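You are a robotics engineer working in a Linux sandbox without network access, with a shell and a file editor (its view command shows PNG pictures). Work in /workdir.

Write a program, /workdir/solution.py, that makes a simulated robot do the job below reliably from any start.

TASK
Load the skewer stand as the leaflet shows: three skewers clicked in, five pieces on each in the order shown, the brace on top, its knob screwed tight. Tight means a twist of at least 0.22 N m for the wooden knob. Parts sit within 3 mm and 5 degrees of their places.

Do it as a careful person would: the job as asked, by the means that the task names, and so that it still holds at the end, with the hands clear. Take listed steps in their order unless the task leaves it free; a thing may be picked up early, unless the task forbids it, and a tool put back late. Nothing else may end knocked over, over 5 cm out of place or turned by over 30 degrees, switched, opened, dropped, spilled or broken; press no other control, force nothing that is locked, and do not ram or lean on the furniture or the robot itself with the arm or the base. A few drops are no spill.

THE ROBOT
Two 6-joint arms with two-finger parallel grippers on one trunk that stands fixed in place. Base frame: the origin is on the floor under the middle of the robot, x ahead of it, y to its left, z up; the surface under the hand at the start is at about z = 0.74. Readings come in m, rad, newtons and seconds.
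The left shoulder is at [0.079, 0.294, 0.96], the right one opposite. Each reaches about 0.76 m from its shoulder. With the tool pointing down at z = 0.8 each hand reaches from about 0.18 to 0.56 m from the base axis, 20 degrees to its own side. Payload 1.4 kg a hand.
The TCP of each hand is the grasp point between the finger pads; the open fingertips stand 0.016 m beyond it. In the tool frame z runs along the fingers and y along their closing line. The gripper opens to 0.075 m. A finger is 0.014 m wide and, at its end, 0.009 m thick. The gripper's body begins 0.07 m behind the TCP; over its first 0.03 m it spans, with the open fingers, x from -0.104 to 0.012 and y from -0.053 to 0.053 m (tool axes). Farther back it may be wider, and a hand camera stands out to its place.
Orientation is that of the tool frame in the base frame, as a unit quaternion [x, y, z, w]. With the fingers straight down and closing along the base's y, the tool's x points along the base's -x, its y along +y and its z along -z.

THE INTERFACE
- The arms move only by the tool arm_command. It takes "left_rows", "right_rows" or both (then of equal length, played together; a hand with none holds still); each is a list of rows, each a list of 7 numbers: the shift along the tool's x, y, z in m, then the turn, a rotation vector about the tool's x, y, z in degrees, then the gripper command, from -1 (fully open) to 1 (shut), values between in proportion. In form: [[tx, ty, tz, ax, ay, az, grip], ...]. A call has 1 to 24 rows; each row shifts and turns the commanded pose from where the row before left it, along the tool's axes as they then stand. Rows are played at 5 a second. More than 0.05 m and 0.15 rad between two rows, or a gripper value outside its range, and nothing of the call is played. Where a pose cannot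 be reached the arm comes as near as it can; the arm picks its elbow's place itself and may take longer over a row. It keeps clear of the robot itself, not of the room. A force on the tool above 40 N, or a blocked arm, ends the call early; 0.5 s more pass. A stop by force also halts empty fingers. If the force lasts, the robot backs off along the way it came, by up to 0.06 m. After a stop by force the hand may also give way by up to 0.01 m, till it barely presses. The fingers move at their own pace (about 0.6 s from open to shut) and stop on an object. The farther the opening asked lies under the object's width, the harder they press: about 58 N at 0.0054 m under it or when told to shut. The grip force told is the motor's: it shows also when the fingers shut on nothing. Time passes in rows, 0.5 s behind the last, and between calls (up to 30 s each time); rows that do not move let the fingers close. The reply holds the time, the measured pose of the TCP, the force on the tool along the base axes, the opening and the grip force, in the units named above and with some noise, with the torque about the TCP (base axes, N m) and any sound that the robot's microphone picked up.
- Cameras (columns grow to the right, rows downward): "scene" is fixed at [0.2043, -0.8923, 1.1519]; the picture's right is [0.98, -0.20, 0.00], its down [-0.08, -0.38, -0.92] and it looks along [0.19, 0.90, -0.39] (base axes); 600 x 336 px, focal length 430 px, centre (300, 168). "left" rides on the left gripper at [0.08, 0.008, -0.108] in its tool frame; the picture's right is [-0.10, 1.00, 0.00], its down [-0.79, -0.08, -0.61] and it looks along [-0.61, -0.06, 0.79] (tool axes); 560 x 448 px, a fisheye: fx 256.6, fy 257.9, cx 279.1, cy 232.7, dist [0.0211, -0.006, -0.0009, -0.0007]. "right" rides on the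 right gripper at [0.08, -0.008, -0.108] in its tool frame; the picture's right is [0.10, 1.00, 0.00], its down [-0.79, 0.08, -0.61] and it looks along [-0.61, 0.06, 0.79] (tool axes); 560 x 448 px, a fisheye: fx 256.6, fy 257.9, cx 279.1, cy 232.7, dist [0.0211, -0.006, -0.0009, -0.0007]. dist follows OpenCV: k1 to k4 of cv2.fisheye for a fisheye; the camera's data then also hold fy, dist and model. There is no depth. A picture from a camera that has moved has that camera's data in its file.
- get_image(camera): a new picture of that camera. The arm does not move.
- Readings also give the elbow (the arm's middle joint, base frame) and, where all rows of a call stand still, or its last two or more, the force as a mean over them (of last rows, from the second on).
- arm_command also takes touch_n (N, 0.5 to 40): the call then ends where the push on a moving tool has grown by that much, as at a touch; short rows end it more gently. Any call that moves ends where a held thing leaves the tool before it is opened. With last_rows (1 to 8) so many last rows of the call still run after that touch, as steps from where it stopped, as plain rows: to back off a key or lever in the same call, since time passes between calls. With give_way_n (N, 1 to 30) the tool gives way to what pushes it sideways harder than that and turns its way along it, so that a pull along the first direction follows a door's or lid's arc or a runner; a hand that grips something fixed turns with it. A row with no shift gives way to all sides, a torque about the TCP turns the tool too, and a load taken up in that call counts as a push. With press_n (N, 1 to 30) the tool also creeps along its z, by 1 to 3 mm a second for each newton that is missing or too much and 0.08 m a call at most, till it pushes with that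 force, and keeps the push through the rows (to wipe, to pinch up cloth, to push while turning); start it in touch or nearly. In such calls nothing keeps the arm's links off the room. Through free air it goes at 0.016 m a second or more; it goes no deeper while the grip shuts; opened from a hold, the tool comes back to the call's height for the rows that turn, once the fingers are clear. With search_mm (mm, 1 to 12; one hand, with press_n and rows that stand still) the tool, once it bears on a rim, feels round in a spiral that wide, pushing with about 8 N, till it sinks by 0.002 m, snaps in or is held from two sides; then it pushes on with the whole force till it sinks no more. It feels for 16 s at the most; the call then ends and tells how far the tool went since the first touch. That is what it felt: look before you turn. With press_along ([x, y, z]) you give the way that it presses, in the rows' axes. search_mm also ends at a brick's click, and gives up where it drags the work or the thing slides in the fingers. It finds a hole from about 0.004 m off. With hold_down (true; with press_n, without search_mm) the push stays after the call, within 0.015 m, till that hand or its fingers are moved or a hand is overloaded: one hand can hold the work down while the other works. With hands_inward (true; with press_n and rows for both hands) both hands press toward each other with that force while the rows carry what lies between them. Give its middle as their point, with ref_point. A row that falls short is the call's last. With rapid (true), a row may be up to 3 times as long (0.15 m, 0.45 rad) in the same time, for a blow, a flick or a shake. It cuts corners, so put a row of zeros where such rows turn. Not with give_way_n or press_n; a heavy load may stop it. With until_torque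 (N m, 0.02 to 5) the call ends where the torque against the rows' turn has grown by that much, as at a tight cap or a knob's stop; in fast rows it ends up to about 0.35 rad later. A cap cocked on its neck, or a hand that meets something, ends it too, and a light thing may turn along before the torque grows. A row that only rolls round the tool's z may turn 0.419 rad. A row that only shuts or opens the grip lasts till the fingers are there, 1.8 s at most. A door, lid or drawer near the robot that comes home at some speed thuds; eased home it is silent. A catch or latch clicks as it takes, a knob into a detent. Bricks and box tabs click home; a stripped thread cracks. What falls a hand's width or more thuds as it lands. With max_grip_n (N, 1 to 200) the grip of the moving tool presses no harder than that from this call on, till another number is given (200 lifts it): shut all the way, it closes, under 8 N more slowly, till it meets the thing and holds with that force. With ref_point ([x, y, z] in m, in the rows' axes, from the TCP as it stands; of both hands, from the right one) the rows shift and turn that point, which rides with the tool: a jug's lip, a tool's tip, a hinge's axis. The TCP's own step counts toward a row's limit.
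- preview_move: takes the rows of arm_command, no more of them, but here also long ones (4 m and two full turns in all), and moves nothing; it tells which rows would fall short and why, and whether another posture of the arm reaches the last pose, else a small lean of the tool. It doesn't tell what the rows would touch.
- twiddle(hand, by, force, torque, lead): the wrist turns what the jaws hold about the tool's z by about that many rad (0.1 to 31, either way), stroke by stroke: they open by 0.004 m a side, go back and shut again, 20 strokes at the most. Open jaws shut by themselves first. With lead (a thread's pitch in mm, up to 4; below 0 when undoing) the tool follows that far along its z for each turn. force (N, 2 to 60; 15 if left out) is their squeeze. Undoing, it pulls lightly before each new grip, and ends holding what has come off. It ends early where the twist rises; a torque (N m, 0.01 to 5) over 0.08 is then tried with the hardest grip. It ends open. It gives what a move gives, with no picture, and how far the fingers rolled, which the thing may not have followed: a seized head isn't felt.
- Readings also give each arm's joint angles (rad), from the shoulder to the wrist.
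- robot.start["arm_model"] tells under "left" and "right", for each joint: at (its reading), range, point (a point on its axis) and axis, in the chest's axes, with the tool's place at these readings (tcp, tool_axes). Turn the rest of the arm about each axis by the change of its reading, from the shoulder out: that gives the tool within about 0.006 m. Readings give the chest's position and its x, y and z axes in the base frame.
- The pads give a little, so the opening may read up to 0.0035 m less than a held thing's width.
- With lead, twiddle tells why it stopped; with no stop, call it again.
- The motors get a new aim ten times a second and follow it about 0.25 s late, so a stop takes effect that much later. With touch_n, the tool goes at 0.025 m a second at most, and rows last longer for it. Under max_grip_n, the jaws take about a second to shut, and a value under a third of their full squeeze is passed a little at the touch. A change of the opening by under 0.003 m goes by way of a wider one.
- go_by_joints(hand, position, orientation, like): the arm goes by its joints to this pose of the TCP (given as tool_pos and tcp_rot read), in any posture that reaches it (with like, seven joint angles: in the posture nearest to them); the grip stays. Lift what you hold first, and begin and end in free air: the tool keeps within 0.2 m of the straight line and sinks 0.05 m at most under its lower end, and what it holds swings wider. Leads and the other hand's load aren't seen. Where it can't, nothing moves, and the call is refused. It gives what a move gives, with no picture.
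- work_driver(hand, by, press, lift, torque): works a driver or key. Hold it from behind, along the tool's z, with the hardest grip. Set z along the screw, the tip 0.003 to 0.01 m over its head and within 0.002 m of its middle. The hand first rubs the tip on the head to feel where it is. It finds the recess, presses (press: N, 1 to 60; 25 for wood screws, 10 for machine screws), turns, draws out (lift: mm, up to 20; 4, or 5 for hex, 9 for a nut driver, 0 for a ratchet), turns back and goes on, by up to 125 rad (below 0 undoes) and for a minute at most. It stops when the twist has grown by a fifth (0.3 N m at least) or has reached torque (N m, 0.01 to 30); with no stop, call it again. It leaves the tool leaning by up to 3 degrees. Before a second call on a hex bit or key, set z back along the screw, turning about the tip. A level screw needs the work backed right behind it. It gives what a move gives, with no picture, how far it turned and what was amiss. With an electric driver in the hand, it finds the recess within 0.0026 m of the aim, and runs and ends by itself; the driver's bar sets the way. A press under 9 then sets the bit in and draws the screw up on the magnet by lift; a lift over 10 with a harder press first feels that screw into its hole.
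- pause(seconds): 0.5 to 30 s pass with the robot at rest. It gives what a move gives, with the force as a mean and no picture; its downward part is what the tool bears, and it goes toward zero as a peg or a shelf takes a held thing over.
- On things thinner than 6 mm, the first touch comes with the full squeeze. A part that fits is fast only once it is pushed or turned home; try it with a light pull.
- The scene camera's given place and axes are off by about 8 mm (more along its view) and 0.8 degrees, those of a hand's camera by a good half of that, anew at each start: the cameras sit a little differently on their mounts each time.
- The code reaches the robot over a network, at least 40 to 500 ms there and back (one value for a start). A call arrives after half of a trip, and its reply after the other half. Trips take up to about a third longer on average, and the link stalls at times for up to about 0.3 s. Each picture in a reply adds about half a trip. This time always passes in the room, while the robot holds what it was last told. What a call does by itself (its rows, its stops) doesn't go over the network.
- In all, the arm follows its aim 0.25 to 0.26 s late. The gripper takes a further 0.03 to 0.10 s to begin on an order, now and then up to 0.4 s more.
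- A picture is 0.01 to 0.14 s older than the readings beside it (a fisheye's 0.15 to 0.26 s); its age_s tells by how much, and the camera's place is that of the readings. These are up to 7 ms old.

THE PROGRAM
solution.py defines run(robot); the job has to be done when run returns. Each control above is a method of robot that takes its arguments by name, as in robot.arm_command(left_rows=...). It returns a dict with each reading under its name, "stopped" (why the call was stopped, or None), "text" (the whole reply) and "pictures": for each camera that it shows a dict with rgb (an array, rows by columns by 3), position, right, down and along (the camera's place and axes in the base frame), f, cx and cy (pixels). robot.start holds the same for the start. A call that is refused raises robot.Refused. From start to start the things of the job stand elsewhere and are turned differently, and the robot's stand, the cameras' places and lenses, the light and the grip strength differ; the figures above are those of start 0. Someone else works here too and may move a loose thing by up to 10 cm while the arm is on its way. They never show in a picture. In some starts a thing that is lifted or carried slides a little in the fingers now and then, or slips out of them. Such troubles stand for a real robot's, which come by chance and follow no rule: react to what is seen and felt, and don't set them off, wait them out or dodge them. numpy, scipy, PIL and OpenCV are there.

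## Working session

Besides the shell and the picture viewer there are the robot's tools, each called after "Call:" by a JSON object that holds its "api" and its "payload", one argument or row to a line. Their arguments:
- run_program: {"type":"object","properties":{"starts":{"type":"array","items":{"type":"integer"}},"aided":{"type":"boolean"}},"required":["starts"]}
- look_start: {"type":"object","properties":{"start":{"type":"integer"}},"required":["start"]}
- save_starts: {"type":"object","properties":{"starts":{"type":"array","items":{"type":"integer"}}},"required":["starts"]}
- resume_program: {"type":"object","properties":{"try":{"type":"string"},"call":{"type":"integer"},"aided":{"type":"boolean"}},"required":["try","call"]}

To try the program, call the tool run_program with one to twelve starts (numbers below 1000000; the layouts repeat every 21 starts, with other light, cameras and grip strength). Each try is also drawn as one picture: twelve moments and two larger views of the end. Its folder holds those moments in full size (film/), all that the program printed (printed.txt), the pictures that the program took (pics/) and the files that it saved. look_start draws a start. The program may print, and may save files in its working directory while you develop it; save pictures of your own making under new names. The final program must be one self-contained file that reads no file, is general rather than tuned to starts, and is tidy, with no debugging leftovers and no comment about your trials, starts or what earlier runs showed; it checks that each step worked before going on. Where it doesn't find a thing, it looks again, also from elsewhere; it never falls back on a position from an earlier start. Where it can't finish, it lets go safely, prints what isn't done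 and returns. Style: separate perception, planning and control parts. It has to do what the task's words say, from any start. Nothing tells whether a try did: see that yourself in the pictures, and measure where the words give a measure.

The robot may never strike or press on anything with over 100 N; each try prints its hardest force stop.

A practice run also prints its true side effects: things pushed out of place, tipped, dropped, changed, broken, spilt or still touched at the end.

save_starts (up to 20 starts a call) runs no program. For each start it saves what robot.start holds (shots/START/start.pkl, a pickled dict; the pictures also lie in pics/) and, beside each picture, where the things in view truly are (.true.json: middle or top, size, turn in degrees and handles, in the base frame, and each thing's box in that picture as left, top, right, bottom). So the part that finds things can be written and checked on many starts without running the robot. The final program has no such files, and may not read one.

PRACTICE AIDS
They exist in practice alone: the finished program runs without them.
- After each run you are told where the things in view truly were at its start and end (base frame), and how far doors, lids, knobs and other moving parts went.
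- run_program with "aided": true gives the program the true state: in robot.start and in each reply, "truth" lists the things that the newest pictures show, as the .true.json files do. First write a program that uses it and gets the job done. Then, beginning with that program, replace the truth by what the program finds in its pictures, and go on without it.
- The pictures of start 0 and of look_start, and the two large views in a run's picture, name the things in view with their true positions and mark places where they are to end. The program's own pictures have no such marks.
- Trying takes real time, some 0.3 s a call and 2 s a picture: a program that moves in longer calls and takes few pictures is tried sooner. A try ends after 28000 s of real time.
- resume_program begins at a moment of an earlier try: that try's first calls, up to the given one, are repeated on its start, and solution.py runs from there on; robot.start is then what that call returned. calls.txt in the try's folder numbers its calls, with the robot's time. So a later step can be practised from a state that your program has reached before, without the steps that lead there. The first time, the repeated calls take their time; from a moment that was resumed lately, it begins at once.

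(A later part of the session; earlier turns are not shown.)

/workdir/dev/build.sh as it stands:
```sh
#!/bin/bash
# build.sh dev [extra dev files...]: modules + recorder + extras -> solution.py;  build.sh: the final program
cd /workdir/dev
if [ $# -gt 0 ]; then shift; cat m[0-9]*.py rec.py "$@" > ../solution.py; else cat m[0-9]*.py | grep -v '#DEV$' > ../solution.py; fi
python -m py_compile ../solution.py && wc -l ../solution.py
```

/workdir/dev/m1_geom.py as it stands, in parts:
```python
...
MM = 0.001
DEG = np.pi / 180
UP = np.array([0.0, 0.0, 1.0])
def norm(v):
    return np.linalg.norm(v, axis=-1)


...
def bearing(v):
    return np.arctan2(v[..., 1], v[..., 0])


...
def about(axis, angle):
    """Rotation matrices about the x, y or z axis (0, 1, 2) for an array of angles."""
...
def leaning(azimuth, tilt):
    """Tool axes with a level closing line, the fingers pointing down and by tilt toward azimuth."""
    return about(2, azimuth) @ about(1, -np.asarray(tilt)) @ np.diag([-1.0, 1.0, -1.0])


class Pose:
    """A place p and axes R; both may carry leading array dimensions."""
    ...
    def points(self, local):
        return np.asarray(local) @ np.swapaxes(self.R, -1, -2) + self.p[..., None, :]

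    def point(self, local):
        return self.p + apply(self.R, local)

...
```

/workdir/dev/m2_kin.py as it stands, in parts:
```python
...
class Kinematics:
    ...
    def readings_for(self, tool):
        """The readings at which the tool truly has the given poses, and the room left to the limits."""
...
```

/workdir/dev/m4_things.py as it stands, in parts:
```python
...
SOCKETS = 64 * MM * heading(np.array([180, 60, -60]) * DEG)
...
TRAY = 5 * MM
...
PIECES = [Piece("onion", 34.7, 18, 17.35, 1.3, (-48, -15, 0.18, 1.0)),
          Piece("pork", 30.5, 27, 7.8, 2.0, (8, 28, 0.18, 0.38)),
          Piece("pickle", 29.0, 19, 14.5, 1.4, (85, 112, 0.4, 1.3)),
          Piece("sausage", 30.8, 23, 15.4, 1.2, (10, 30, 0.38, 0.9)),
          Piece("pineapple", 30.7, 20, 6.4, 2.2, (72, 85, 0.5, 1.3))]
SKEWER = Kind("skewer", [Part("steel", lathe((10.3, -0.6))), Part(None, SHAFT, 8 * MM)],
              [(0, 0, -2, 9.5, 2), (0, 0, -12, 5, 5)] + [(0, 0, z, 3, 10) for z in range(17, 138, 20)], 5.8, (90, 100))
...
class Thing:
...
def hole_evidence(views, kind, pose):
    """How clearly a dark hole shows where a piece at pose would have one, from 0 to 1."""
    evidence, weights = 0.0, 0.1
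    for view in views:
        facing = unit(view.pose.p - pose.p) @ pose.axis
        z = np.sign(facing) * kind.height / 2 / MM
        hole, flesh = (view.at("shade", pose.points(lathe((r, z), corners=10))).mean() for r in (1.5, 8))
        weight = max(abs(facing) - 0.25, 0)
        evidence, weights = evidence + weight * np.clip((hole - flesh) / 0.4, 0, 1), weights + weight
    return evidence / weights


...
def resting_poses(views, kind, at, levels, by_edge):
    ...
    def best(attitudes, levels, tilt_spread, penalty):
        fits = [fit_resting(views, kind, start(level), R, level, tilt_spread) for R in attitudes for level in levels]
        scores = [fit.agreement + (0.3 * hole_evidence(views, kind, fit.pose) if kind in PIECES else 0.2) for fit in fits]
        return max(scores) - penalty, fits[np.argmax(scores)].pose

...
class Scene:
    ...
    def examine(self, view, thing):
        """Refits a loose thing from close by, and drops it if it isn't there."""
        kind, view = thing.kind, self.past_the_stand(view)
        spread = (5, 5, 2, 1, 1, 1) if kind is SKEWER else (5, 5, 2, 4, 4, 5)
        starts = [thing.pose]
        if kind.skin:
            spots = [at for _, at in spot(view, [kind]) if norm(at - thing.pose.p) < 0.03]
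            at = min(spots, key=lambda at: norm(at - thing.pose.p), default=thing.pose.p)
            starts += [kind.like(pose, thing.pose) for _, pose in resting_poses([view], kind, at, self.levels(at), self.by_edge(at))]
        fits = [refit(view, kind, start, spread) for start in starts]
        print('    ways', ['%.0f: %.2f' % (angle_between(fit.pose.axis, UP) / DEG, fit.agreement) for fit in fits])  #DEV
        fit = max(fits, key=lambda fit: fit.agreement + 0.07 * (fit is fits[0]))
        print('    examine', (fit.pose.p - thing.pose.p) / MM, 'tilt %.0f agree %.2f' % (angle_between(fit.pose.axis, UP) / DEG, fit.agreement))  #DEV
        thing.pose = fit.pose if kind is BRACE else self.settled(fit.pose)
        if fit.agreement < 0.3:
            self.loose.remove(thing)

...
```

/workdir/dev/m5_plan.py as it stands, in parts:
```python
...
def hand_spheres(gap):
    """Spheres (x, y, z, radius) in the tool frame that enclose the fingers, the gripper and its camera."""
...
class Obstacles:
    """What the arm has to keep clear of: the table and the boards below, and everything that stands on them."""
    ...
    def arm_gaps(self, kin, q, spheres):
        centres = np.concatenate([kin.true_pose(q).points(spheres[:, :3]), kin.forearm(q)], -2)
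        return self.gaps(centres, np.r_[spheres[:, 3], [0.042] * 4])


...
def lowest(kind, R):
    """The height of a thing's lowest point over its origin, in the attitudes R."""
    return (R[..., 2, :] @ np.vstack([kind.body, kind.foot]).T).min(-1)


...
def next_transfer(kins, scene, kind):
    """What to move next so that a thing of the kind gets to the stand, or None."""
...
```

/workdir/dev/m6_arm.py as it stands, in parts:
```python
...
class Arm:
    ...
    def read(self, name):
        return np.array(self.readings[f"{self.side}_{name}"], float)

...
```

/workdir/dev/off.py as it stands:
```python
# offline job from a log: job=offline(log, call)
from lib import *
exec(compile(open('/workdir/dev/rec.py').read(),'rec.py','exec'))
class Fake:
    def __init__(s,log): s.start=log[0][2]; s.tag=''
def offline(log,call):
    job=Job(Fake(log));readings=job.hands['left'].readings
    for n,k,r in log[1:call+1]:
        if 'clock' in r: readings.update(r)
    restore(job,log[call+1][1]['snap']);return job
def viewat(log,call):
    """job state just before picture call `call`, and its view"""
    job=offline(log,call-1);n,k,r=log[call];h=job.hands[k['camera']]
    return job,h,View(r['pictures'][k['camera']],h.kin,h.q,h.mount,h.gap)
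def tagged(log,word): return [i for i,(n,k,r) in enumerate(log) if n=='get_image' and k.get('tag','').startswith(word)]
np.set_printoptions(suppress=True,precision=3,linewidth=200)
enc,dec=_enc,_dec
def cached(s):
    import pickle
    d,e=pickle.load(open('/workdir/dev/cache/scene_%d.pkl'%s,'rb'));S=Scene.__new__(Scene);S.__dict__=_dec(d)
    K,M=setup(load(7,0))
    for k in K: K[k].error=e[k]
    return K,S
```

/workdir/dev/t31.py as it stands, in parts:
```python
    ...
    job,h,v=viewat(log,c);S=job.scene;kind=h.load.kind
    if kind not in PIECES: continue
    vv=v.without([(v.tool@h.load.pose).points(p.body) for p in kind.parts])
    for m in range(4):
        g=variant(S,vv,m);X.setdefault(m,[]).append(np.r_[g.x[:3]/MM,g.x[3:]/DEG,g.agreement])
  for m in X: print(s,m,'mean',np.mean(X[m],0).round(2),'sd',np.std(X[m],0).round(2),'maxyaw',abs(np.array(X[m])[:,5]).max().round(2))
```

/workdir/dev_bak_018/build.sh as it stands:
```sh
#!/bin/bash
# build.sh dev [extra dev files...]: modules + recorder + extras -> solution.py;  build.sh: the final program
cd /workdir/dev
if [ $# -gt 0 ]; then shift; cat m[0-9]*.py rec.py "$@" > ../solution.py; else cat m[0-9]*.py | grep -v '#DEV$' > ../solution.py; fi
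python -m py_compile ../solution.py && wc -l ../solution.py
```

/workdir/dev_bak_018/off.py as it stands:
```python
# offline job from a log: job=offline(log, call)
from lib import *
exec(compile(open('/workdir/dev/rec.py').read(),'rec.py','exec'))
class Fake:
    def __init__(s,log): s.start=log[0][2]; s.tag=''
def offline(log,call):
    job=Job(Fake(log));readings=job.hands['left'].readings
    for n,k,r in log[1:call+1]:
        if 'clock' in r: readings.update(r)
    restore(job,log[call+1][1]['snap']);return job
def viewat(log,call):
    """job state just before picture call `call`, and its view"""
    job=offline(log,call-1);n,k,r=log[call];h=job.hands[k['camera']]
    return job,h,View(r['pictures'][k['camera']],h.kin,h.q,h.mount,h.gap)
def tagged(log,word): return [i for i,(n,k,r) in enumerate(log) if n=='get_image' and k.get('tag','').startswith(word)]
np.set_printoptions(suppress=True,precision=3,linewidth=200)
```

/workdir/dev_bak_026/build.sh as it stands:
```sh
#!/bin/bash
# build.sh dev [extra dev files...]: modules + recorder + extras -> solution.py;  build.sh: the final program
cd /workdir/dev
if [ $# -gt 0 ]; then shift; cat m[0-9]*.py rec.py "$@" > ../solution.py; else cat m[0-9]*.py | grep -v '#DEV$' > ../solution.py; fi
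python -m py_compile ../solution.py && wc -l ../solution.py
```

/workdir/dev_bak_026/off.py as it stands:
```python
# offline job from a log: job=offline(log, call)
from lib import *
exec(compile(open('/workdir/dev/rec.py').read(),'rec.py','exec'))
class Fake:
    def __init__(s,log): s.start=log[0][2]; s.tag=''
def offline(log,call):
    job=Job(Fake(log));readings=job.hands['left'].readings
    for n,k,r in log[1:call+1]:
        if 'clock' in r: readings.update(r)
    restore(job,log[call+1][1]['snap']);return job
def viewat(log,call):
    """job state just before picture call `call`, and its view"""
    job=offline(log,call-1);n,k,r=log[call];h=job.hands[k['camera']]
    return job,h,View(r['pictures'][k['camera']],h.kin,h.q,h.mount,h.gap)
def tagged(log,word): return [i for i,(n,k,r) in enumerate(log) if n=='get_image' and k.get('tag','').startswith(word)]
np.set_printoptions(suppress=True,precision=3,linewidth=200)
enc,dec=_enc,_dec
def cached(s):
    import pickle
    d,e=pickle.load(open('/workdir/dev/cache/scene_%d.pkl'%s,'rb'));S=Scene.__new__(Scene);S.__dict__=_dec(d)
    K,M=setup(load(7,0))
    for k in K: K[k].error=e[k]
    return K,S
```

```bash
cd /workdir/dev; python - <<'E'
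s=open('m4_things.py').read()
s=s.replace('''        fit = max(fits, key=lambda fit: fit.agreement + 0.07 * (fit is fits[0]))
''','''        fit = max(fits, key=lambda fit: fit.agreement + 0.07 * (fit is fits[0]) + 0.15 * hole_evidence([view], kind, fit.pose))
''')
s=s.replace('''    evidence, weights = 0.0, 0.1
''','''    if kind not in PIECES:
        return 0.7
    evidence, weights = 0.0, 0.1
''')
s=s.replace("fit.agreement + (0.3 * hole_evidence(views, kind, fit.pose) if kind in PIECES else 0.2) for","fit.agreement + 0.3 * hole_evidence(views, kind, fit.pose) for")
open('m4_things.py','w').write(s)
E
cat t23.py; cat > t47.py <<'E'
# planner feasibility for a piece that fell in / near the tray
from off import *
import sys
rng=np.random.default_rng(int(sys.argv[2]));K,S0=cached(int(sys.argv[1]));print(S0.stand.p)
res=[]
for trial in range(int(sys.argv[3])):
    K,S=cached(int(sys.argv[1]));layer=rng.integers(5);kind=PIECES[layer]
    for k in [SKEWER]+PIECES[:layer]:
        S.fitted+=[Thing(k,Pose(at)) for at in S.seats(k)];S.loose=[t for t in S.loose if t.kind is not k]
    seats=S.seats(kind);skip=rng.integers(3);S.fitted+=[Thing(kind,Pose(at)) for i,at in enumerate(seats) if i!=skip];S.loose=[t for t in S.loose if t.kind is not kind]
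    lying=rng.random()<0.5
    while True:
        xy=SOCKETS[skip]+np.r_[rng.normal(0,0.04,2),0]
        if norm(xy)<0.083 and norm(xy)>0.023 and norm(xy-SOCKETS).min()>0.028: break
    R=about(2,rng.uniform(0,6.28))@about(1,np.pi/2*lying);p=S.stand.point(xy)+(TRAY-lowest(kind,R))*UP
    S.loose.append(Thing(kind,Pose(p,R)));t=time.time();tr=next_transfer(K,S,kind)
    print(kind.name,'lying' if lying else 'flat','r %.0f az %.0f sock %.0f'%(norm(xy)/MM,bearing(p-S.stand.p)/DEG,norm(xy-SOCKETS).min()/MM),tr and (tr.side,tr.thing.kind.name,round(tr.cost,1),'stand' if tr.goal.seat else 'table'),'%.0fs'%(time.time()-t),flush=True)
E
(python t47.py 0 1 16 > /tmp/a.txt &  python t47.py 2 2 16 > /tmp/b.txt; wait); cat /tmp/a.txt /tmp/b.txt
```

```text
# offline: scene from a survey log, then the planner through the whole job
from lib import *
import sys
def dry(K,S,verbose=True):
    out=[]
    for step in range(40):
        kind=next((k for k in WANTED if S.lacking(k)),None)
        if kind is None: break
        t=time.time()
        tr=next_transfer(K,S,kind) if S.of_kind(kind) else None
        if tr is None:
            out.append('NONE:'+kind.name);print('NONE',kind.name,[th.pose.p for th in S.of_kind(kind)])
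            for g in open_goals(S,kind): S.fitted.append(Thing(kind,g.seat))
            continue
        if verbose: print(tr.thing.kind.name,tr.side,tr.thing.pose.p,'->',tr.end.p,'cost %.2f tilt %.0f hold %.0f'%(tr.cost,angle_between(tr.grasp.axis,-UP)/DEG,np.arcsin(-tr.hold.R[2,0])/DEG),'STAGE' if tr.goal.seat is None else '','%.1fs'%(time.time()-t),flush=True)
        out.append('%s%s%d/%.1f'%('*'*(tr.goal.seat is None),tr.side[0],round(np.arcsin(-tr.hold.R[2,0])/DEG),tr.cost))
        S.loose.remove(tr.thing)
        if tr.goal.seat is None: S.loose.append(Thing(tr.thing.kind,rested(tr.thing.kind,tr.end) if 'rested' in globals() else Pose(tr.end.p,turn_onto(tr.end.axis,UP)@tr.end.R)))
        else: S.fitted.append(Thing(kind,tr.goal.seat.shifted(0.0075*UP*(kind is KNOB))))
    b=best_stroke(K,S,(S.stand@S.fitted[-1].pose).p)
    out.append('stroke %s'%(b and (b[0],round(angle_between(b[1].axis,-UP)/DEG),round(b[2],1)),))
    return out
if __name__=='__main__':
    log=load(int(sys.argv[1]),sys.argv[2]);t=time.time()
    K,M,res,V=calibrated(log,12);print('calib %.0f'%(time.time()-t));t=time.time()
    S=Scene(V[:12],*res);print('scene %.0f'%(time.time()-t),{k.name:len(S.of_kind(k)) for k in WANTED})
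    print(' '.join(dry(K,S)))
[ 0.359 -0.115  0.74 ]
pickle flat r 45 az 5 sock 54 None 3s
pineapple flat r 60 az 26 sock 37 None 2s
onion lying r 42 az 107 sock 47 None 1s
onion flat r 72 az -100 sock 47 ('right', 'onion', np.float64(3.0), 'stand') 0s
sausage lying r 59 az -19 sock 43 None 3s
pineapple flat r 82 az -142 sock 50 ('right', 'pineapple', np.float64(5.5), 'stand') 2s
pineapple flat r 62 az 151 sock 32 ('left', 'pineapple', np.float64(3.1), 'stand') 1s
pineapple lying r 83 az -156 sock 35 None 1s
pineapple flat r 34 az 167 sock 32 None 3s
pineapple lying r 55 az -21 sock 40 None 1s
pickle lying r 79 az 155 sock 35 None 2s
onion lying r 53 az 16 sock 45 None 1s
pickle flat r 73 az -155 sock 31 None 3s
onion lying r 53 az -140 sock 41 None 2s
pineapple flat r 33 az 41 sock 35 None 3s
pineapple flat r 26 az -123 sock 54 None 2s
[ 0.471 -0.081  0.74 ]
pineapple lying r 28 az -155 sock 41 None 1s
sausage lying r 69 az 22 sock 42 None 2s
sausage lying r 31 az 169 sock 34 None 3s
pickle flat r 79 az -99 sock 49 ('right', 'pickle', np.float64(3.3), 'stand') 0s
sausage lying r 73 az -2 sock 68 None 3s
pork lying r 82 az 28 sock 43 None 4s
sausage lying r 59 az 11 sock 50 None 2s
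pickle flat r 41 az 38 sock 30 None 2s
onion flat r 35 az 52 sock 30 None 3s
onion lying r 78 az -154 sock 37 ('right', 'onion', np.float64(3.2), 'stand') 0s
pineapple flat r 38 az 136 sock 45 None 2s
pineapple flat r 73 az 12 sock 54 None 1s
pineapple flat r 65 az -22 sock 43 None 2s
pickle lying r 82 az -107 sock 59 None 2s
sausage flat r 77 az 89 sock 39 ('left', 'sausage', np.float64(2.8), 'stand') 0s
pickle lying r 58 az -141 sock 42 None 1s
```

```bash
cd /workdir/dev; cat > t48.py <<'E'
# where in the tray can a piece be gripped / touched at all
from off import *
import sys
K,S=cached(int(sys.argv[1]));layers=int(sys.argv[2]);print(S.stand.p,bearing(S.stand.R[:,0])/DEG)
for k in [SKEWER]+PIECES[:layers]: S.fitted+=[Thing(k,Pose(at)) for at in S.seats(k)]
S.loose=[];ob=Obstacles(S)
def orient(rolls,tilts):
    az,ti,ro=(a.ravel()*DEG for a in np.meshgrid(np.arange(-180,180,10),tilts,rolls))
    return leaning(az,ti)@about(0,ro)
def ok(p,R,gap,least):
    T=Pose(p-R@np.array([0,0,0.012]),R);n=0
    for kin in K.values():
        q,room=kin.readings_for(T);m=room>0.05
        if m.any():
            fl,rest=ob.arm_gaps(kin,q[m],hand_spheres(gap));n+=np.sum((rest>least)&(fl>0))
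    return n
tilts=[-50,-40,-30,-20,-10,0,10,18,25,32,38,44,50]
sets=[('level',orient([0],tilts),0.044,0.0015,0.02),('roll20',orient([-20,-10,0,10,20],tilts),0.040,-0.001,0.022),('poke',orient(np.arange(-60,61,15),tilts),0.0,0.0,0.022)]
xs=np.arange(84,-85,-14)*MM
rows=[]
for x in xs:
    line=''
    for name,R,gap,least,z in sets:
        for y in xs:
            xy=np.array([x,y,0]);p=S.stand.p+xy+z*UP
            if norm(xy)>0.086: line+='  '
            elif norm(xy)<0.02 or norm((p-S.stand.points(SOCKETS))[:,:2]).min()<0.026: line+=' o'
            else: n=ok(p,R,gap,least);line+=' '+('.' if n==0 else str(min(n,9)))
        line+='  |'
    print(line,flush=True)
E
(python t48.py 0 2 > /tmp/a.txt &  python t48.py 2 2 > /tmp/b.txt; wait); cat /tmp/a.txt /tmp/b.txt
```

```text
[ 0.359 -0.115  0.74 ] 0.41347225170536156
           . . .            |           9 9 9            |           9 9 9            |
       1 2 4 9 9 6 1        |       9 9 9 9 9 9 9        |       9 9 9 9 9 9 9        |
     o . 3 8 1 5 3 . o      |     o 9 9 9 9 9 9 9 o      |     o 9 9 9 9 9 9 9 o      |
   o o o . 2 . 1 . o o o    |   o o o 9 9 9 9 9 o o o    |   o o o 9 9 9 9 9 o o o    |
   o o o . . . . . o o o    |   o o o 4 1 4 2 2 o o o    |   o o o 9 9 9 9 5 o o o    |
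 1 o o o . o o o . o o o .  | 9 o o o . o o o . o o o 9  | 9 o o o 9 o o o 9 o o o 9  |
 3 9 8 . . o o o . . 4 9 3  | 9 9 9 9 . o o o . 9 9 9 9  | 9 9 9 9 9 o o o 9 9 9 9 9  |
 3 9 9 5 . o o o . 1 9 9 1  | 9 9 9 9 9 o o o 5 9 9 9 9  | 9 9 9 9 9 o o o 9 9 9 9 9  |
   9 9 9 . . . . . 7 9 9    |   9 9 9 9 . . . 9 9 9 9    |   9 9 9 9 9 9 9 9 9 9 9    |
   9 9 9 4 . o o 2 9 9 9    |   9 9 9 9 9 o o 9 9 9 9    |   9 9 9 9 9 o o 9 9 9 9    |
     9 9 8 o o o 8 9 5      |     9 9 9 o o o 9 9 9      |     9 9 9 o o o 9 9 9      |
       1 . o o o . 1        |       9 9 o o o 9 9        |       9 9 o o o 9 9        |
           o o o            |           o o o            |           o o o            |
[ 0.471 -0.081  0.74 ] -1.226790608933197
           . . .            |           9 9 9            |           9 9 9            |
       . . 2 5 2 1 .        |       8 9 9 9 9 9 6        |       9 9 9 9 9 9 9        |
     o . . 1 . 2 . . o      |     o 3 6 5 9 3 5 3 o      |     o 9 9 8 9 9 9 9 o      |
   o o o . 1 . . . o o o    |   o o o . 2 1 1 . o o o    |   o o o 2 5 1 . . o o o    |
   o o o . . . . . o o o    |   o o o . . . . . o o o    |   o o o . 1 1 . . o o o    |
 1 o o o . o o o . o o o 1  | 9 o o o . o o o . o o o 9  | 9 o o o 9 o o o 9 o o o 9  |
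 2 9 8 . . o o o . . 4 9 2  | 9 9 9 9 . o o o . 9 9 9 9  | 9 9 9 9 9 o o o 9 9 9 9 9  |
 2 9 9 7 . o o o . 1 7 9 1  | 9 9 9 9 9 o o o 3 9 9 9 9  | 9 9 9 9 9 o o o 9 9 9 9 9  |
   9 9 9 . . . . . 8 9 9    |   9 9 9 9 . . . 9 9 9 9    |   9 9 9 9 9 9 9 9 9 9 9    |
   9 9 9 3 o o . 3 9 9 9    |   9 9 9 9 o o 9 9 9 9 9    |   9 9 9 9 o o 9 9 9 9 9    |
     9 9 8 o o o 8 9 9      |     9 9 9 o o o 9 9 9      |     9 9 9 o o o 9 9 9      |
       7 6 o o o 3 3        |       9 9 o o o 9 9        |       9 9 o o o 9 9        |
           o o o            |           o o o            |           o o o            |
```

```bash
cd /workdir/dev; ./build.sh dev; wc -l m*.py rec.py
```

```text
2179 ../solution.py
   141 m1_geom.py
    98 m2_kin.py
   293 m3_view.py
   604 m4_things.py
   358 m5_plan.py
   209 m6_arm.py
   411 m7_job.py
    65 rec.py
  2179 total
```

```bash
cd /workdir/dev; cat m5_plan.py
```

```text
# ======================================================================================
# Planning
# ======================================================================================

HOVER = 50 * MM
LIFT = 30 * MM
OVERHEAD = 22 * MM
LEAD_IN = 5 * MM
LEAST = 1.5 * MM
TILTS = np.array([-40, -30, -20, -10, 0, 10, 18, 25, 32, 38, 44, 50, 57, 64]) * DEG

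# The tilts (degrees) at which things may be let go on the table so that they come to rest at the first of them.
UPRIGHT = {**{kind: (0, 12, 24) for kind in PIECES}, BRACE: (0,), KNOB: (0, 8, 15)}
LYING = {KNOB: (70, 85, 100), SKEWER: (87, 65, 45)}


def hand_spheres(gap):
    """Spheres (x, y, z, radius) in the tool frame that enclose the fingers, the gripper and its camera."""
    rows = [(11.5, 4.5, -2.5, 2.5, 2), (4, 4.5, -10, 2.5, 3), (-5, 5, -18, 2, 3), (-16, 7, -28, 0, 3),
            (-30, 9, -46, -2, 4), (-46, 12, -66, -5, 4), (-60, 13, -88, -5, 5)]
    fingers = [(x, side * (gap / 2 / MM + r), z, r)
               for z, r, *span in rows for x in np.linspace(*span) for side in (-1, 1)]
    body = [(x, y, -82, 12) for x in np.linspace(-92, 0, 6) for y in np.linspace(-41, 41, 6)]
    back = [(x, y, -105, 20) for x in (-80, -44, -8) for y in (-30, 0, 30)] + [(-44, 0, -140, 40)]
    camera = [(87, 0, -117, 26), (55, 0, -118, 18), (25, 0, -115, 18)]
    return np.array(fingers + body + back + camera) * MM


def carried_spheres(kind, held):
    return np.c_[held.points(kind.pucks[:, :3]), np.hypot(*kind.pucks[:, 3:].T)]


def upright_pucks(kind, pose):
    """Upright cylinders (x, y, z, radius, half height) that enclose a thing at pose."""
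    radius, half = kind.pucks[:, 3:].T
    rise, lean = abs(pose.axis[2]), norm(pose.axis[:2])
    return np.c_[pose.points(kind.pucks[:, :3]), np.hypot(radius, half * lean), half * rise + radius * lean]


class Obstacles:
    """What the arm has to keep clear of: the table and the boards below, and everything that stands on them."""

    def __init__(self, scene, without=()):
        stand = np.array([(0, 0, 91, 5, 91), (0, 0, 152, 10, 3)] + [(*at[:2] / MM, 13, 10.5, 13) for at in SOCKETS]) * MM
        pucks = [np.c_[scene.stand.points(stand[:, :3]), stand[:, 3:]]]
        pucks += [upright_pucks(thing.kind, thing.pose) for thing in scene.loose if thing not in without]
        pucks += [upright_pucks(thing.kind, scene.stand @ thing.pose) for thing in scene.fitted]
        self.pucks, self.tray = np.vstack(pucks), scene.stand.p
        self.boards = [(pose, np.r_[np.array(BOARD_SIZES[name]) * MM / 2, BOARD]) for name, pose in scene.boards.items()]
        slope = about(1, -55 * DEG)
        self.boxes = [(Pose([0, 0, 0.4]), (0.165, 0.42, 0.4)), (Pose([0, 0, 1.0]), (0.11, 0.2, 0.4)),
                      (scene.leaflet @ Pose(slope @ [0.15, 0, -0.05], slope), (0.15, 0.215, 0.05)),
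                      (scene.boards["wood"] @ Pose([0.1025, 0, 0.02]), (0.017, 0.082, 0.011))]
        if not scene.brace_on_peg():
            self.boxes.append((scene.boards["wood"] @ PEG, (0.012, 0.012, 0.02)))

    @staticmethod
    def _from_boxes(boxes, points):
        outside = np.array([abs((points - pose.p) @ pose.R) - half for pose, half in boxes])
        return (norm(np.maximum(outside, 0)) + np.minimum(outside.max(-1), 0)).min(0)

    def gaps(self, centres, radii):
        """For each set of spheres, its least distance from the floor and from everything else."""
        x, y, z = np.moveaxis(centres, -1, 0).astype(np.float32)
        radius, height = np.hypot(x - self.tray[0], y - self.tray[1]), z - TABLE
        floor = np.minimum(height - TRAY * (radius < 0.104), self._from_boxes(self.boards, centres))
        rim = np.hypot(radius - 0.104, np.maximum(height - 0.0145, 0)) - 0.004
        rest = np.minimum(rim, self._from_boxes(self.boxes, centres))
        low, high = centres.reshape(-1, 3).min(0) - 0.09, centres.reshape(-1, 3).max(0) + 0.09
        extent = self.pucks[:, [3, 3, 4]]
        near = np.all((self.pucks[:, :3] + extent > low) & (self.pucks[:, :3] - extent < high), 1)
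        for px, py, pz, radius, half in self.pucks[near].astype(np.float32):
            out, over = np.sqrt((x - px) ** 2 + (y - py) ** 2) - radius, abs(z - pz) - half
            rest = np.minimum(rest, np.where((out > 0) & (over > 0), np.sqrt(out ** 2 + over ** 2), np.maximum(out, over)))
        return (floor - radii).min(-1), (rest - radii).min(-1)

    def arm_gaps(self, kin, q, spheres):
        centres = np.concatenate([kin.true_pose(q).points(spheres[:, :3]), kin.forearm(q)], -2)
        return self.gaps(centres, np.r_[spheres[:, 3], [0.042] * 4])


def via_postures(kin, ends):
    """Postures that a route may pass through: the ends, lifted and drawn in, and a scatter between them."""
    tools = kin.true_pose(ends)
    inward = unit((kin.base - tools.p) * [1, 1, 0])
    shifts = np.array([rise * UP + back * inward for rise in (0.02, 0.05, 0.1, 0.16, 0.23) for back in (0, 0.05, 0.12)])
    lifted, room = kin.readings_for(tools[None].shifted(shifts))
    chance = np.random.default_rng(0)
    blend = np.clip(chance.uniform(-0.3, 1.3, (250, 1)), 0, 1)
    scatter = chance.normal([0, -0.2, -0.1, 0, 0, 0], [0.2, 0.25, 0.3, 0.3, 0.1, 0.1], (250, 6))
    scatter += ends[0] + blend * (ends[1] - ends[0])
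    usable = (kin.inverse(kin.forward(scatter))[1] > 0.1) & (kin.forward(scatter).axis[:, 2] < -0.2)
    return np.vstack([ends, lifted[room > 0.05], scatter[usable]])


def route(kin, start, goal, obstacles, spheres, margin):
    """Postures by which the arm gets from start to goal, or None.

    Away from the ends it keeps the margin, and twice that over the floor, where something unseen may lie.
    """
    ends = np.array([start, goal])
    tight, places = np.array(obstacles.arm_gaps(kin, ends, spheres)) - 2 * MM, kin.true_pose(ends).p
    margins = np.array([[2 * margin], [margin]])

    def free(q):
        away = norm(kin.true_pose(q).p[:, None] - places)
        least = np.minimum((tight[:, None] + 9 * margin * away).min(-1), margins)
        return np.all(obstacles.arm_gaps(kin, q, spheres) > least, 0)

    nodes = via_postures(kin, ends)
    nodes = nodes[free(nodes) | (np.arange(len(nodes)) < 2)]
    points = kin.true_pose(nodes).p
    lengths = 0.05 + norm(points[:, None] - points) + 0.1 * abs(nodes[:, None] - nodes).max(-1)
    checked = set()
    for _ in range(250):
        before = dijkstra(lengths, indices=1, return_predecessors=True)[1]
        way = [0]
        while way[-1] > 1 or len(way) == 1:
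            way.append(before[way[-1]])
        if way[-1] < 0:
            break
        for a, b in zip(way, way[1:]):
            if (a, b) not in checked and not free(np.linspace(nodes[a], nodes[b], int(lengths[a, b] / 0.015))).all():
                lengths[a, b] = lengths[b, a] = np.inf
                break
            checked.add((a, b))
        else:
            return nodes[way[1:]]
    return None


def strain(kin, obstacles, stops, spheres, least=LEAST):
    """What it costs to pass through tool poses (the last array dimension); infinite where it can't be done."""
    q, room = kin.readings_for(stops)
    room = room.min(-1)
    cost = np.full(room.shape, np.inf)
    within = (room > 0.04 + 10 * least) & (stops.axis[..., 0, 2] < -0.2)
    if within.any():
        floor, rest = (gap.min(-1) for gap in obstacles.arm_gaps(kin, q[within], spheres))
        cost[within] = np.where(np.minimum(floor, rest) > least, 0, np.inf) + (
            ramp(room[within], 0.4, 0.05) ** 2 + 1.5 * kin.stretch(q[within]).max(-1) ** 2
            + 0.3 * ramp(floor, 0.008, 0) + 3 * ramp(rest, 0.012, 0) ** 2
            + 0.05 * np.sum((q[within][:, 0, 4:] - Kinematics.SQUARE[4:]) ** 2, -1))
    return cost


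def holds(kind):
    """Tool poses in a thing's own frame that grip it, and a cost for each."""
    sectors = np.arange(0, 120, 15) * DEG if kind is BRACE else [0.0]
    tilt, tip, azimuth = (a.ravel() for a in np.meshgrid(TILTS, kind.tips, sectors))
    R = leaning(azimuth, tilt)
    height = tip + 6 * MM * np.cos(tilt) + 7 * MM * abs(np.sin(tilt))
    hold = Pose(height[:, None] * UP - R @ ANCHOR, R)
    cost = (tilt / (50 * DEG)) ** 2 + 2 * ramp(abs(tilt), 50 * DEG, 64 * DEG) + 20 * (tip - kind.tips.min())
    if kind is KNOB:
        from_below = Pose(-3 * MM * UP, about(0, np.pi)) @ hold
        return Pose(np.vstack([hold.p, from_below.p]), np.vstack([hold.R, from_below.R])), np.tile(cost, 2)
    return hold, cost


def squared(kind, held, gap):
    """A thing's pose in the tool frame once the jaws have centred it and, as far as their gap tells, laid it square."""
    gripped = held.inverse().point(ANCHOR) * UP
    R = turn_onto(held.axis, held.axis * [1, 0, 1]) @ held.R
    if kind in PIECES and kind.symmetry:
        turns = np.arange(-45, 46, 3) * DEG
        spans = np.ptp((R @ about(2, turns))[:, 1] @ kind.body.T, axis=1)
        R = R @ about(2, turns[(abs(spans - MM - gap) + 0.003 * abs(turns)).argmin()])
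    return Pose(held.point(gripped) * [1, 0, 1] - R @ gripped, R)


def backed_off(tool, distance):
    return tool.shifted(-distance * tool.axis)


def grasping(kin, obstacles, kind, grasps, least=LEAST):
    """What it costs to come in along the fingers, to grip and to lift."""
    stops = backed_off(grasps[..., None], np.array([0, 0.4, 1, 0])[:, None] * HOVER)
    return strain(kin, obstacles, stops.shifted(np.outer([0, 0, 0, LIFT], UP)), hand_spheres(kind.opening), least)


def picking(kin, obstacles, thing, hold):
    """For each hold, the best tool pose that takes the thing so, and its cost."""
    grasps = (thing.pose @ thing.kind.sides)[None] @ hold[:, None]
    costs = grasping(kin, obstacles, thing.kind, grasps) + thing.kind.skews
    return grasps[np.arange(len(costs)), costs.argmin(1)], costs.min(1)


# Where a thing is to go. ways holds its poses, by alternative and by stop on the way down, and costs what
# it costs to let go there. On the stand, seat is its last pose in the stand's frame and mouth the height
# at which its foot meets its mate; on the table both are None.
Goal = collections.namedtuple("Goal", "ways costs seat mouth")


def placing(kin, obstacles, kind, hold, goal, least=LEAST):
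    """For each hold, the thing's first and last pose on its best way to the goal, and the cost."""
    stops = goal.ways[None] @ hold[:, None, None]
    costs = strain(kin, obstacles, stops[..., None], hand_spheres(kind.opening), least)
    costs = np.maximum.accumulate(costs, -1) + goal.costs
    way, stop = np.unravel_index(costs.reshape(len(costs), -1).argmin(1), costs.shape[1:])
    return goal.ways[way, 0], goal.ways[way, stop], costs.min((1, 2))


def stand_goal(scene, kind, at, mouth, rises, turns=0.0):
    """The goal with its seat at a point of the stand; the thing may be let go at the given rises above it."""
    entry = mouth - at[2] - kind.foot[2]
    stops = Pose(np.outer([entry + OVERHEAD, entry - LEAD_IN, *rises], UP), about(2, np.asarray(turns)))
    ways = (scene.stand @ Pose(at) @ spins(kind.symmetry * (kind is BRACE)))[:, None] @ stops[None]
    return Goal(ways, np.r_[np.inf, np.inf, 15 * np.array(rises)], Pose(at), mouth)


def open_goals(scene, kind):
    """The places on the stand at which a thing of the kind is still wanted."""
    goals, tip = [], COLLAR_TOP + SKEWER_LENGTH
    for at in scene.seats(kind):
        if kind in PIECES:
            threaded = tip - at[2] - kind.height / 2 - 8 * MM
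            goals.append(stand_goal(scene, kind, at, tip, np.linspace(threaded, max(threaded - 0.06, 4 * MM), 5)))
        elif kind is KNOB:
            goal = stand_goal(scene, kind, at, STUD_TOP, [7.5 * MM] * 3, np.array([0, 0, -30, -60, -90]) * DEG)
            goals.append(goal._replace(costs=np.r_[[np.inf] * 4, 0]))
        else:
            goals.append(stand_goal(scene, kind, at, STUD_TOP if kind is BRACE else SOCKET_TOP, [0]))
    return goals


def lowest(kind, R):
    """The height of a thing's lowest point over its origin, in the attitudes R."""
    return (R[..., 2, :] @ np.vstack([kind.body, kind.foot]).T).min(-1)


def table_goals(scene, kind, without=(), lying=False):
    """Free places where a thing can be set down, the roomiest first."""
    tilts = np.array((LYING if lying else UPRIGHT)[kind]) * DEG
    attitudes = (spins(0).R[:, None] @ about(1, np.union1d(tilts, -tilts))).reshape(-1, 3, 3)
    costs = 3 * abs(angle_between(attitudes[..., 2], UP) - tilts[0])[:, None] + [np.inf, 0]
    middle = (kind.body[:, 2].max() + kind.body[:, 2].min()) / 2 * UP
    origins = -(attitudes @ middle) * [1, 1, 0] - np.outer(lowest(kind, attitudes), UP)
    obstacles, reach, spots = Obstacles(scene, without), norm(kind.body - middle).max(), []
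    for x, y in itertools.product(np.arange(0.22 + reach, 0.54, 0.035), np.arange(-0.53 + reach, 0.4, 0.035)):
        at = np.array([x, y, TABLE])
        at[2], distance = scene.levels(at)[-1], norm((at - scene.stand.p)[:2])
        room = obstacles.gaps(np.array([[at + 0.015 * UP]]), reach)[1][0]
        if room > 0.012 and abs(scene.over_edge(at)) > min(reach, 0.03) + 0.005 and distance > 0.11:
            spots.append((min(room, 0.06) - 0.2 * distance, at))
    places = []
    for _, at in sorted(spots, key=lambda spot: -spot[0]):
        places += [at] * all(norm(at - other) > 0.06 for other in places)
    return [Goal(Pose(at + origins, attitudes)[:, None].shifted(np.outer([LIFT, 0], UP)), costs, None, None)
            for at in places[:20]]


def rested(kind, pose):
    """How a thing comes to rest that is let go on the table at pose."""
    tilt = LYING[kind][0] * DEG if kind in LYING and angle_between(pose.axis, UP) > 35 * DEG else 0.0
    R = turn_onto(pose.axis, np.cos(tilt) * UP + np.sin(tilt) * unit(pose.axis * [1, 1, 0])) @ pose.R
    return Pose(pose.p + (lowest(kind, pose.R) - lowest(kind, R)) * UP, R)


# One hand takes thing with the tool at grasp, that is by hold, and lets go of it at the pose end of goal.
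Transfer = collections.namedtuple("Transfer", "cost side thing grasp hold goal end")


def transfers(kins, scene, things, goals, without=()):
    """For each pair of a thing and the index of a goal, the cheapest transfer, where there is any."""
    kind, found = things[0].kind, {}
    hold, awkward = holds(kind)
    for side, kin in kins.items():
        picks = [picking(kin, Obstacles(scene, [thing, *without]), thing, hold) for thing in things]
        usable = np.flatnonzero(np.any([np.isfinite(cost) for _, cost in picks], 0))
        for index, goal in enumerate(goals if len(usable) else ()):
            gone = things if len(things) == 1 else []
            _, ends, place = placing(kin, Obstacles(scene, [*gone, *without]), kind, hold[usable], goal)
            for thing, (grasps, pick) in zip(things, picks):
                total = (awkward + pick)[usable] + place
                best = total.argmin()
                if total[best] < found.get((thing, index), [np.inf])[0]:
                    found[thing, index] = Transfer(total[best], side, thing, grasps[usable[best]], hold[usable[best]],
                                                   goal, ends[best])
    return found


def cheapest(options):
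    return min(filter(None, options), key=lambda option: option.cost, default=None)


def direct_transfer(kins, scene, things, goals):
    """The first step of the cheapest way to bring things to goals, each with one hand and one grip, or None."""
    found = transfers(kins, scene, things, goals)
    slots = [*range(len(goals)), *[None] * (len(things) - len(goals))]
    plans = [[found[pair] for pair in zip(things, order) if pair in found] for order in set(itertools.permutations(slots))]
    return cheapest(min(plans, key=lambda plan: sum(step.cost - 20 for step in plan)))


def detour(kins, scene, thing, goals):
    """The cheapest transfer to a place on the table from which the thing can go on to one of the goals, or None.

    A knob on its head is turned over in two goes, so it only has to get as far as lying on its side.
    """
    kind, best = thing.kind, None
    upturned = kind is KNOB and thing.pose.axis[2] < -0.5
    firsts = transfers(kins, scene, [thing], table_goals(scene, kind, [thing], upturned)).values()
    goals = table_goals(scene, kind, [thing])[:5] if upturned else goals
    for first in sorted(firsts, key=lambda first: first.cost):
        if best and best.cost < first.cost + 1:
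            break
        onward = cheapest(transfers(kins, scene, [Thing(kind, rested(kind, first.end))], goals, [thing]).values())
        if onward and (best is None or first.cost + onward.cost < best.cost):
            best = first._replace(cost=first.cost + onward.cost)
    return best


def clearing(kins, scene, thing):
    """A transfer that takes away the nearest piece or the knob that hinders the taking of a thing, or None."""
    near = sorted((other for other in scene.loose if other is not thing and other.kind.skin),
                  key=lambda other: norm(other.pose.p - thing.pose.p))[:4]

    def ways(gone):
        return sum(np.isfinite(picking(kin, Obstacles(scene, [thing, *gone]), thing, holds(thing.kind)[0])[1]).sum()
                   for kin in kins.values())

    for other in sorted(near, key=lambda other: -ways([other])):
        if ways(near) > ways([]):
            away = cheapest(transfers(kins, scene, [other], table_goals(scene, other.kind)[:8]).values())
            if away:
                return away
    return None


def next_transfer(kins, scene, kind):
    """What to move next so that a thing of the kind gets to the stand, or None."""
    things, goals = scene.of_kind(kind), open_goals(scene, kind)
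    best = direct_transfer(kins, scene, things, goals) if things else None
    if best and kind is KNOB and best.thing.pose.axis[2] < 0.9:
        best = best._replace(cost=best.cost + 10)
    if kind is not SKEWER and (best is None or best.cost > 5):
        detours = [detour(kins, scene, thing, goals) for thing in ([best.thing] if best else things)]
        best = cheapest([best and best._replace(cost=best.cost - 1), *detours])
    return best or cheapest(clearing(kins, scene, thing) for thing in things)


def best_stroke(kins, scene, knob):
    """The hand, its first pose and the angle of the longest clockwise stroke round the knob, or None."""
    azimuths, best = np.arange(270, -271, -10) * DEG, (0.0, None)
    obstacles, spheres = Obstacles(scene), hand_spheres(KNOB.opening)
    for (side, kin), tilt in itertools.product(kins.items(), np.arange(0, 31, 5) * DEG):
        R = leaning(azimuths, tilt)
        tools = Pose(knob - 7 * MM * UP - R @ ANCHOR, R)
        usable = np.isfinite(strain(kin, obstacles, tools[:, None].shifted(np.outer([0, -0.008, 0.02], UP)), spheres))
        edges = np.flatnonzero(np.diff(np.r_[0, usable, 0])).reshape(-1, 2)
        for first, after in edges:
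            spare = max(0, after - first - 20) // 2
            angle = azimuths[first + spare] - azimuths[after - 1 - spare]
            if angle - 2 * tilt > best[0]:
                best = (angle - 2 * tilt, (side, tools[first + spare], angle))
    return best[1]
```

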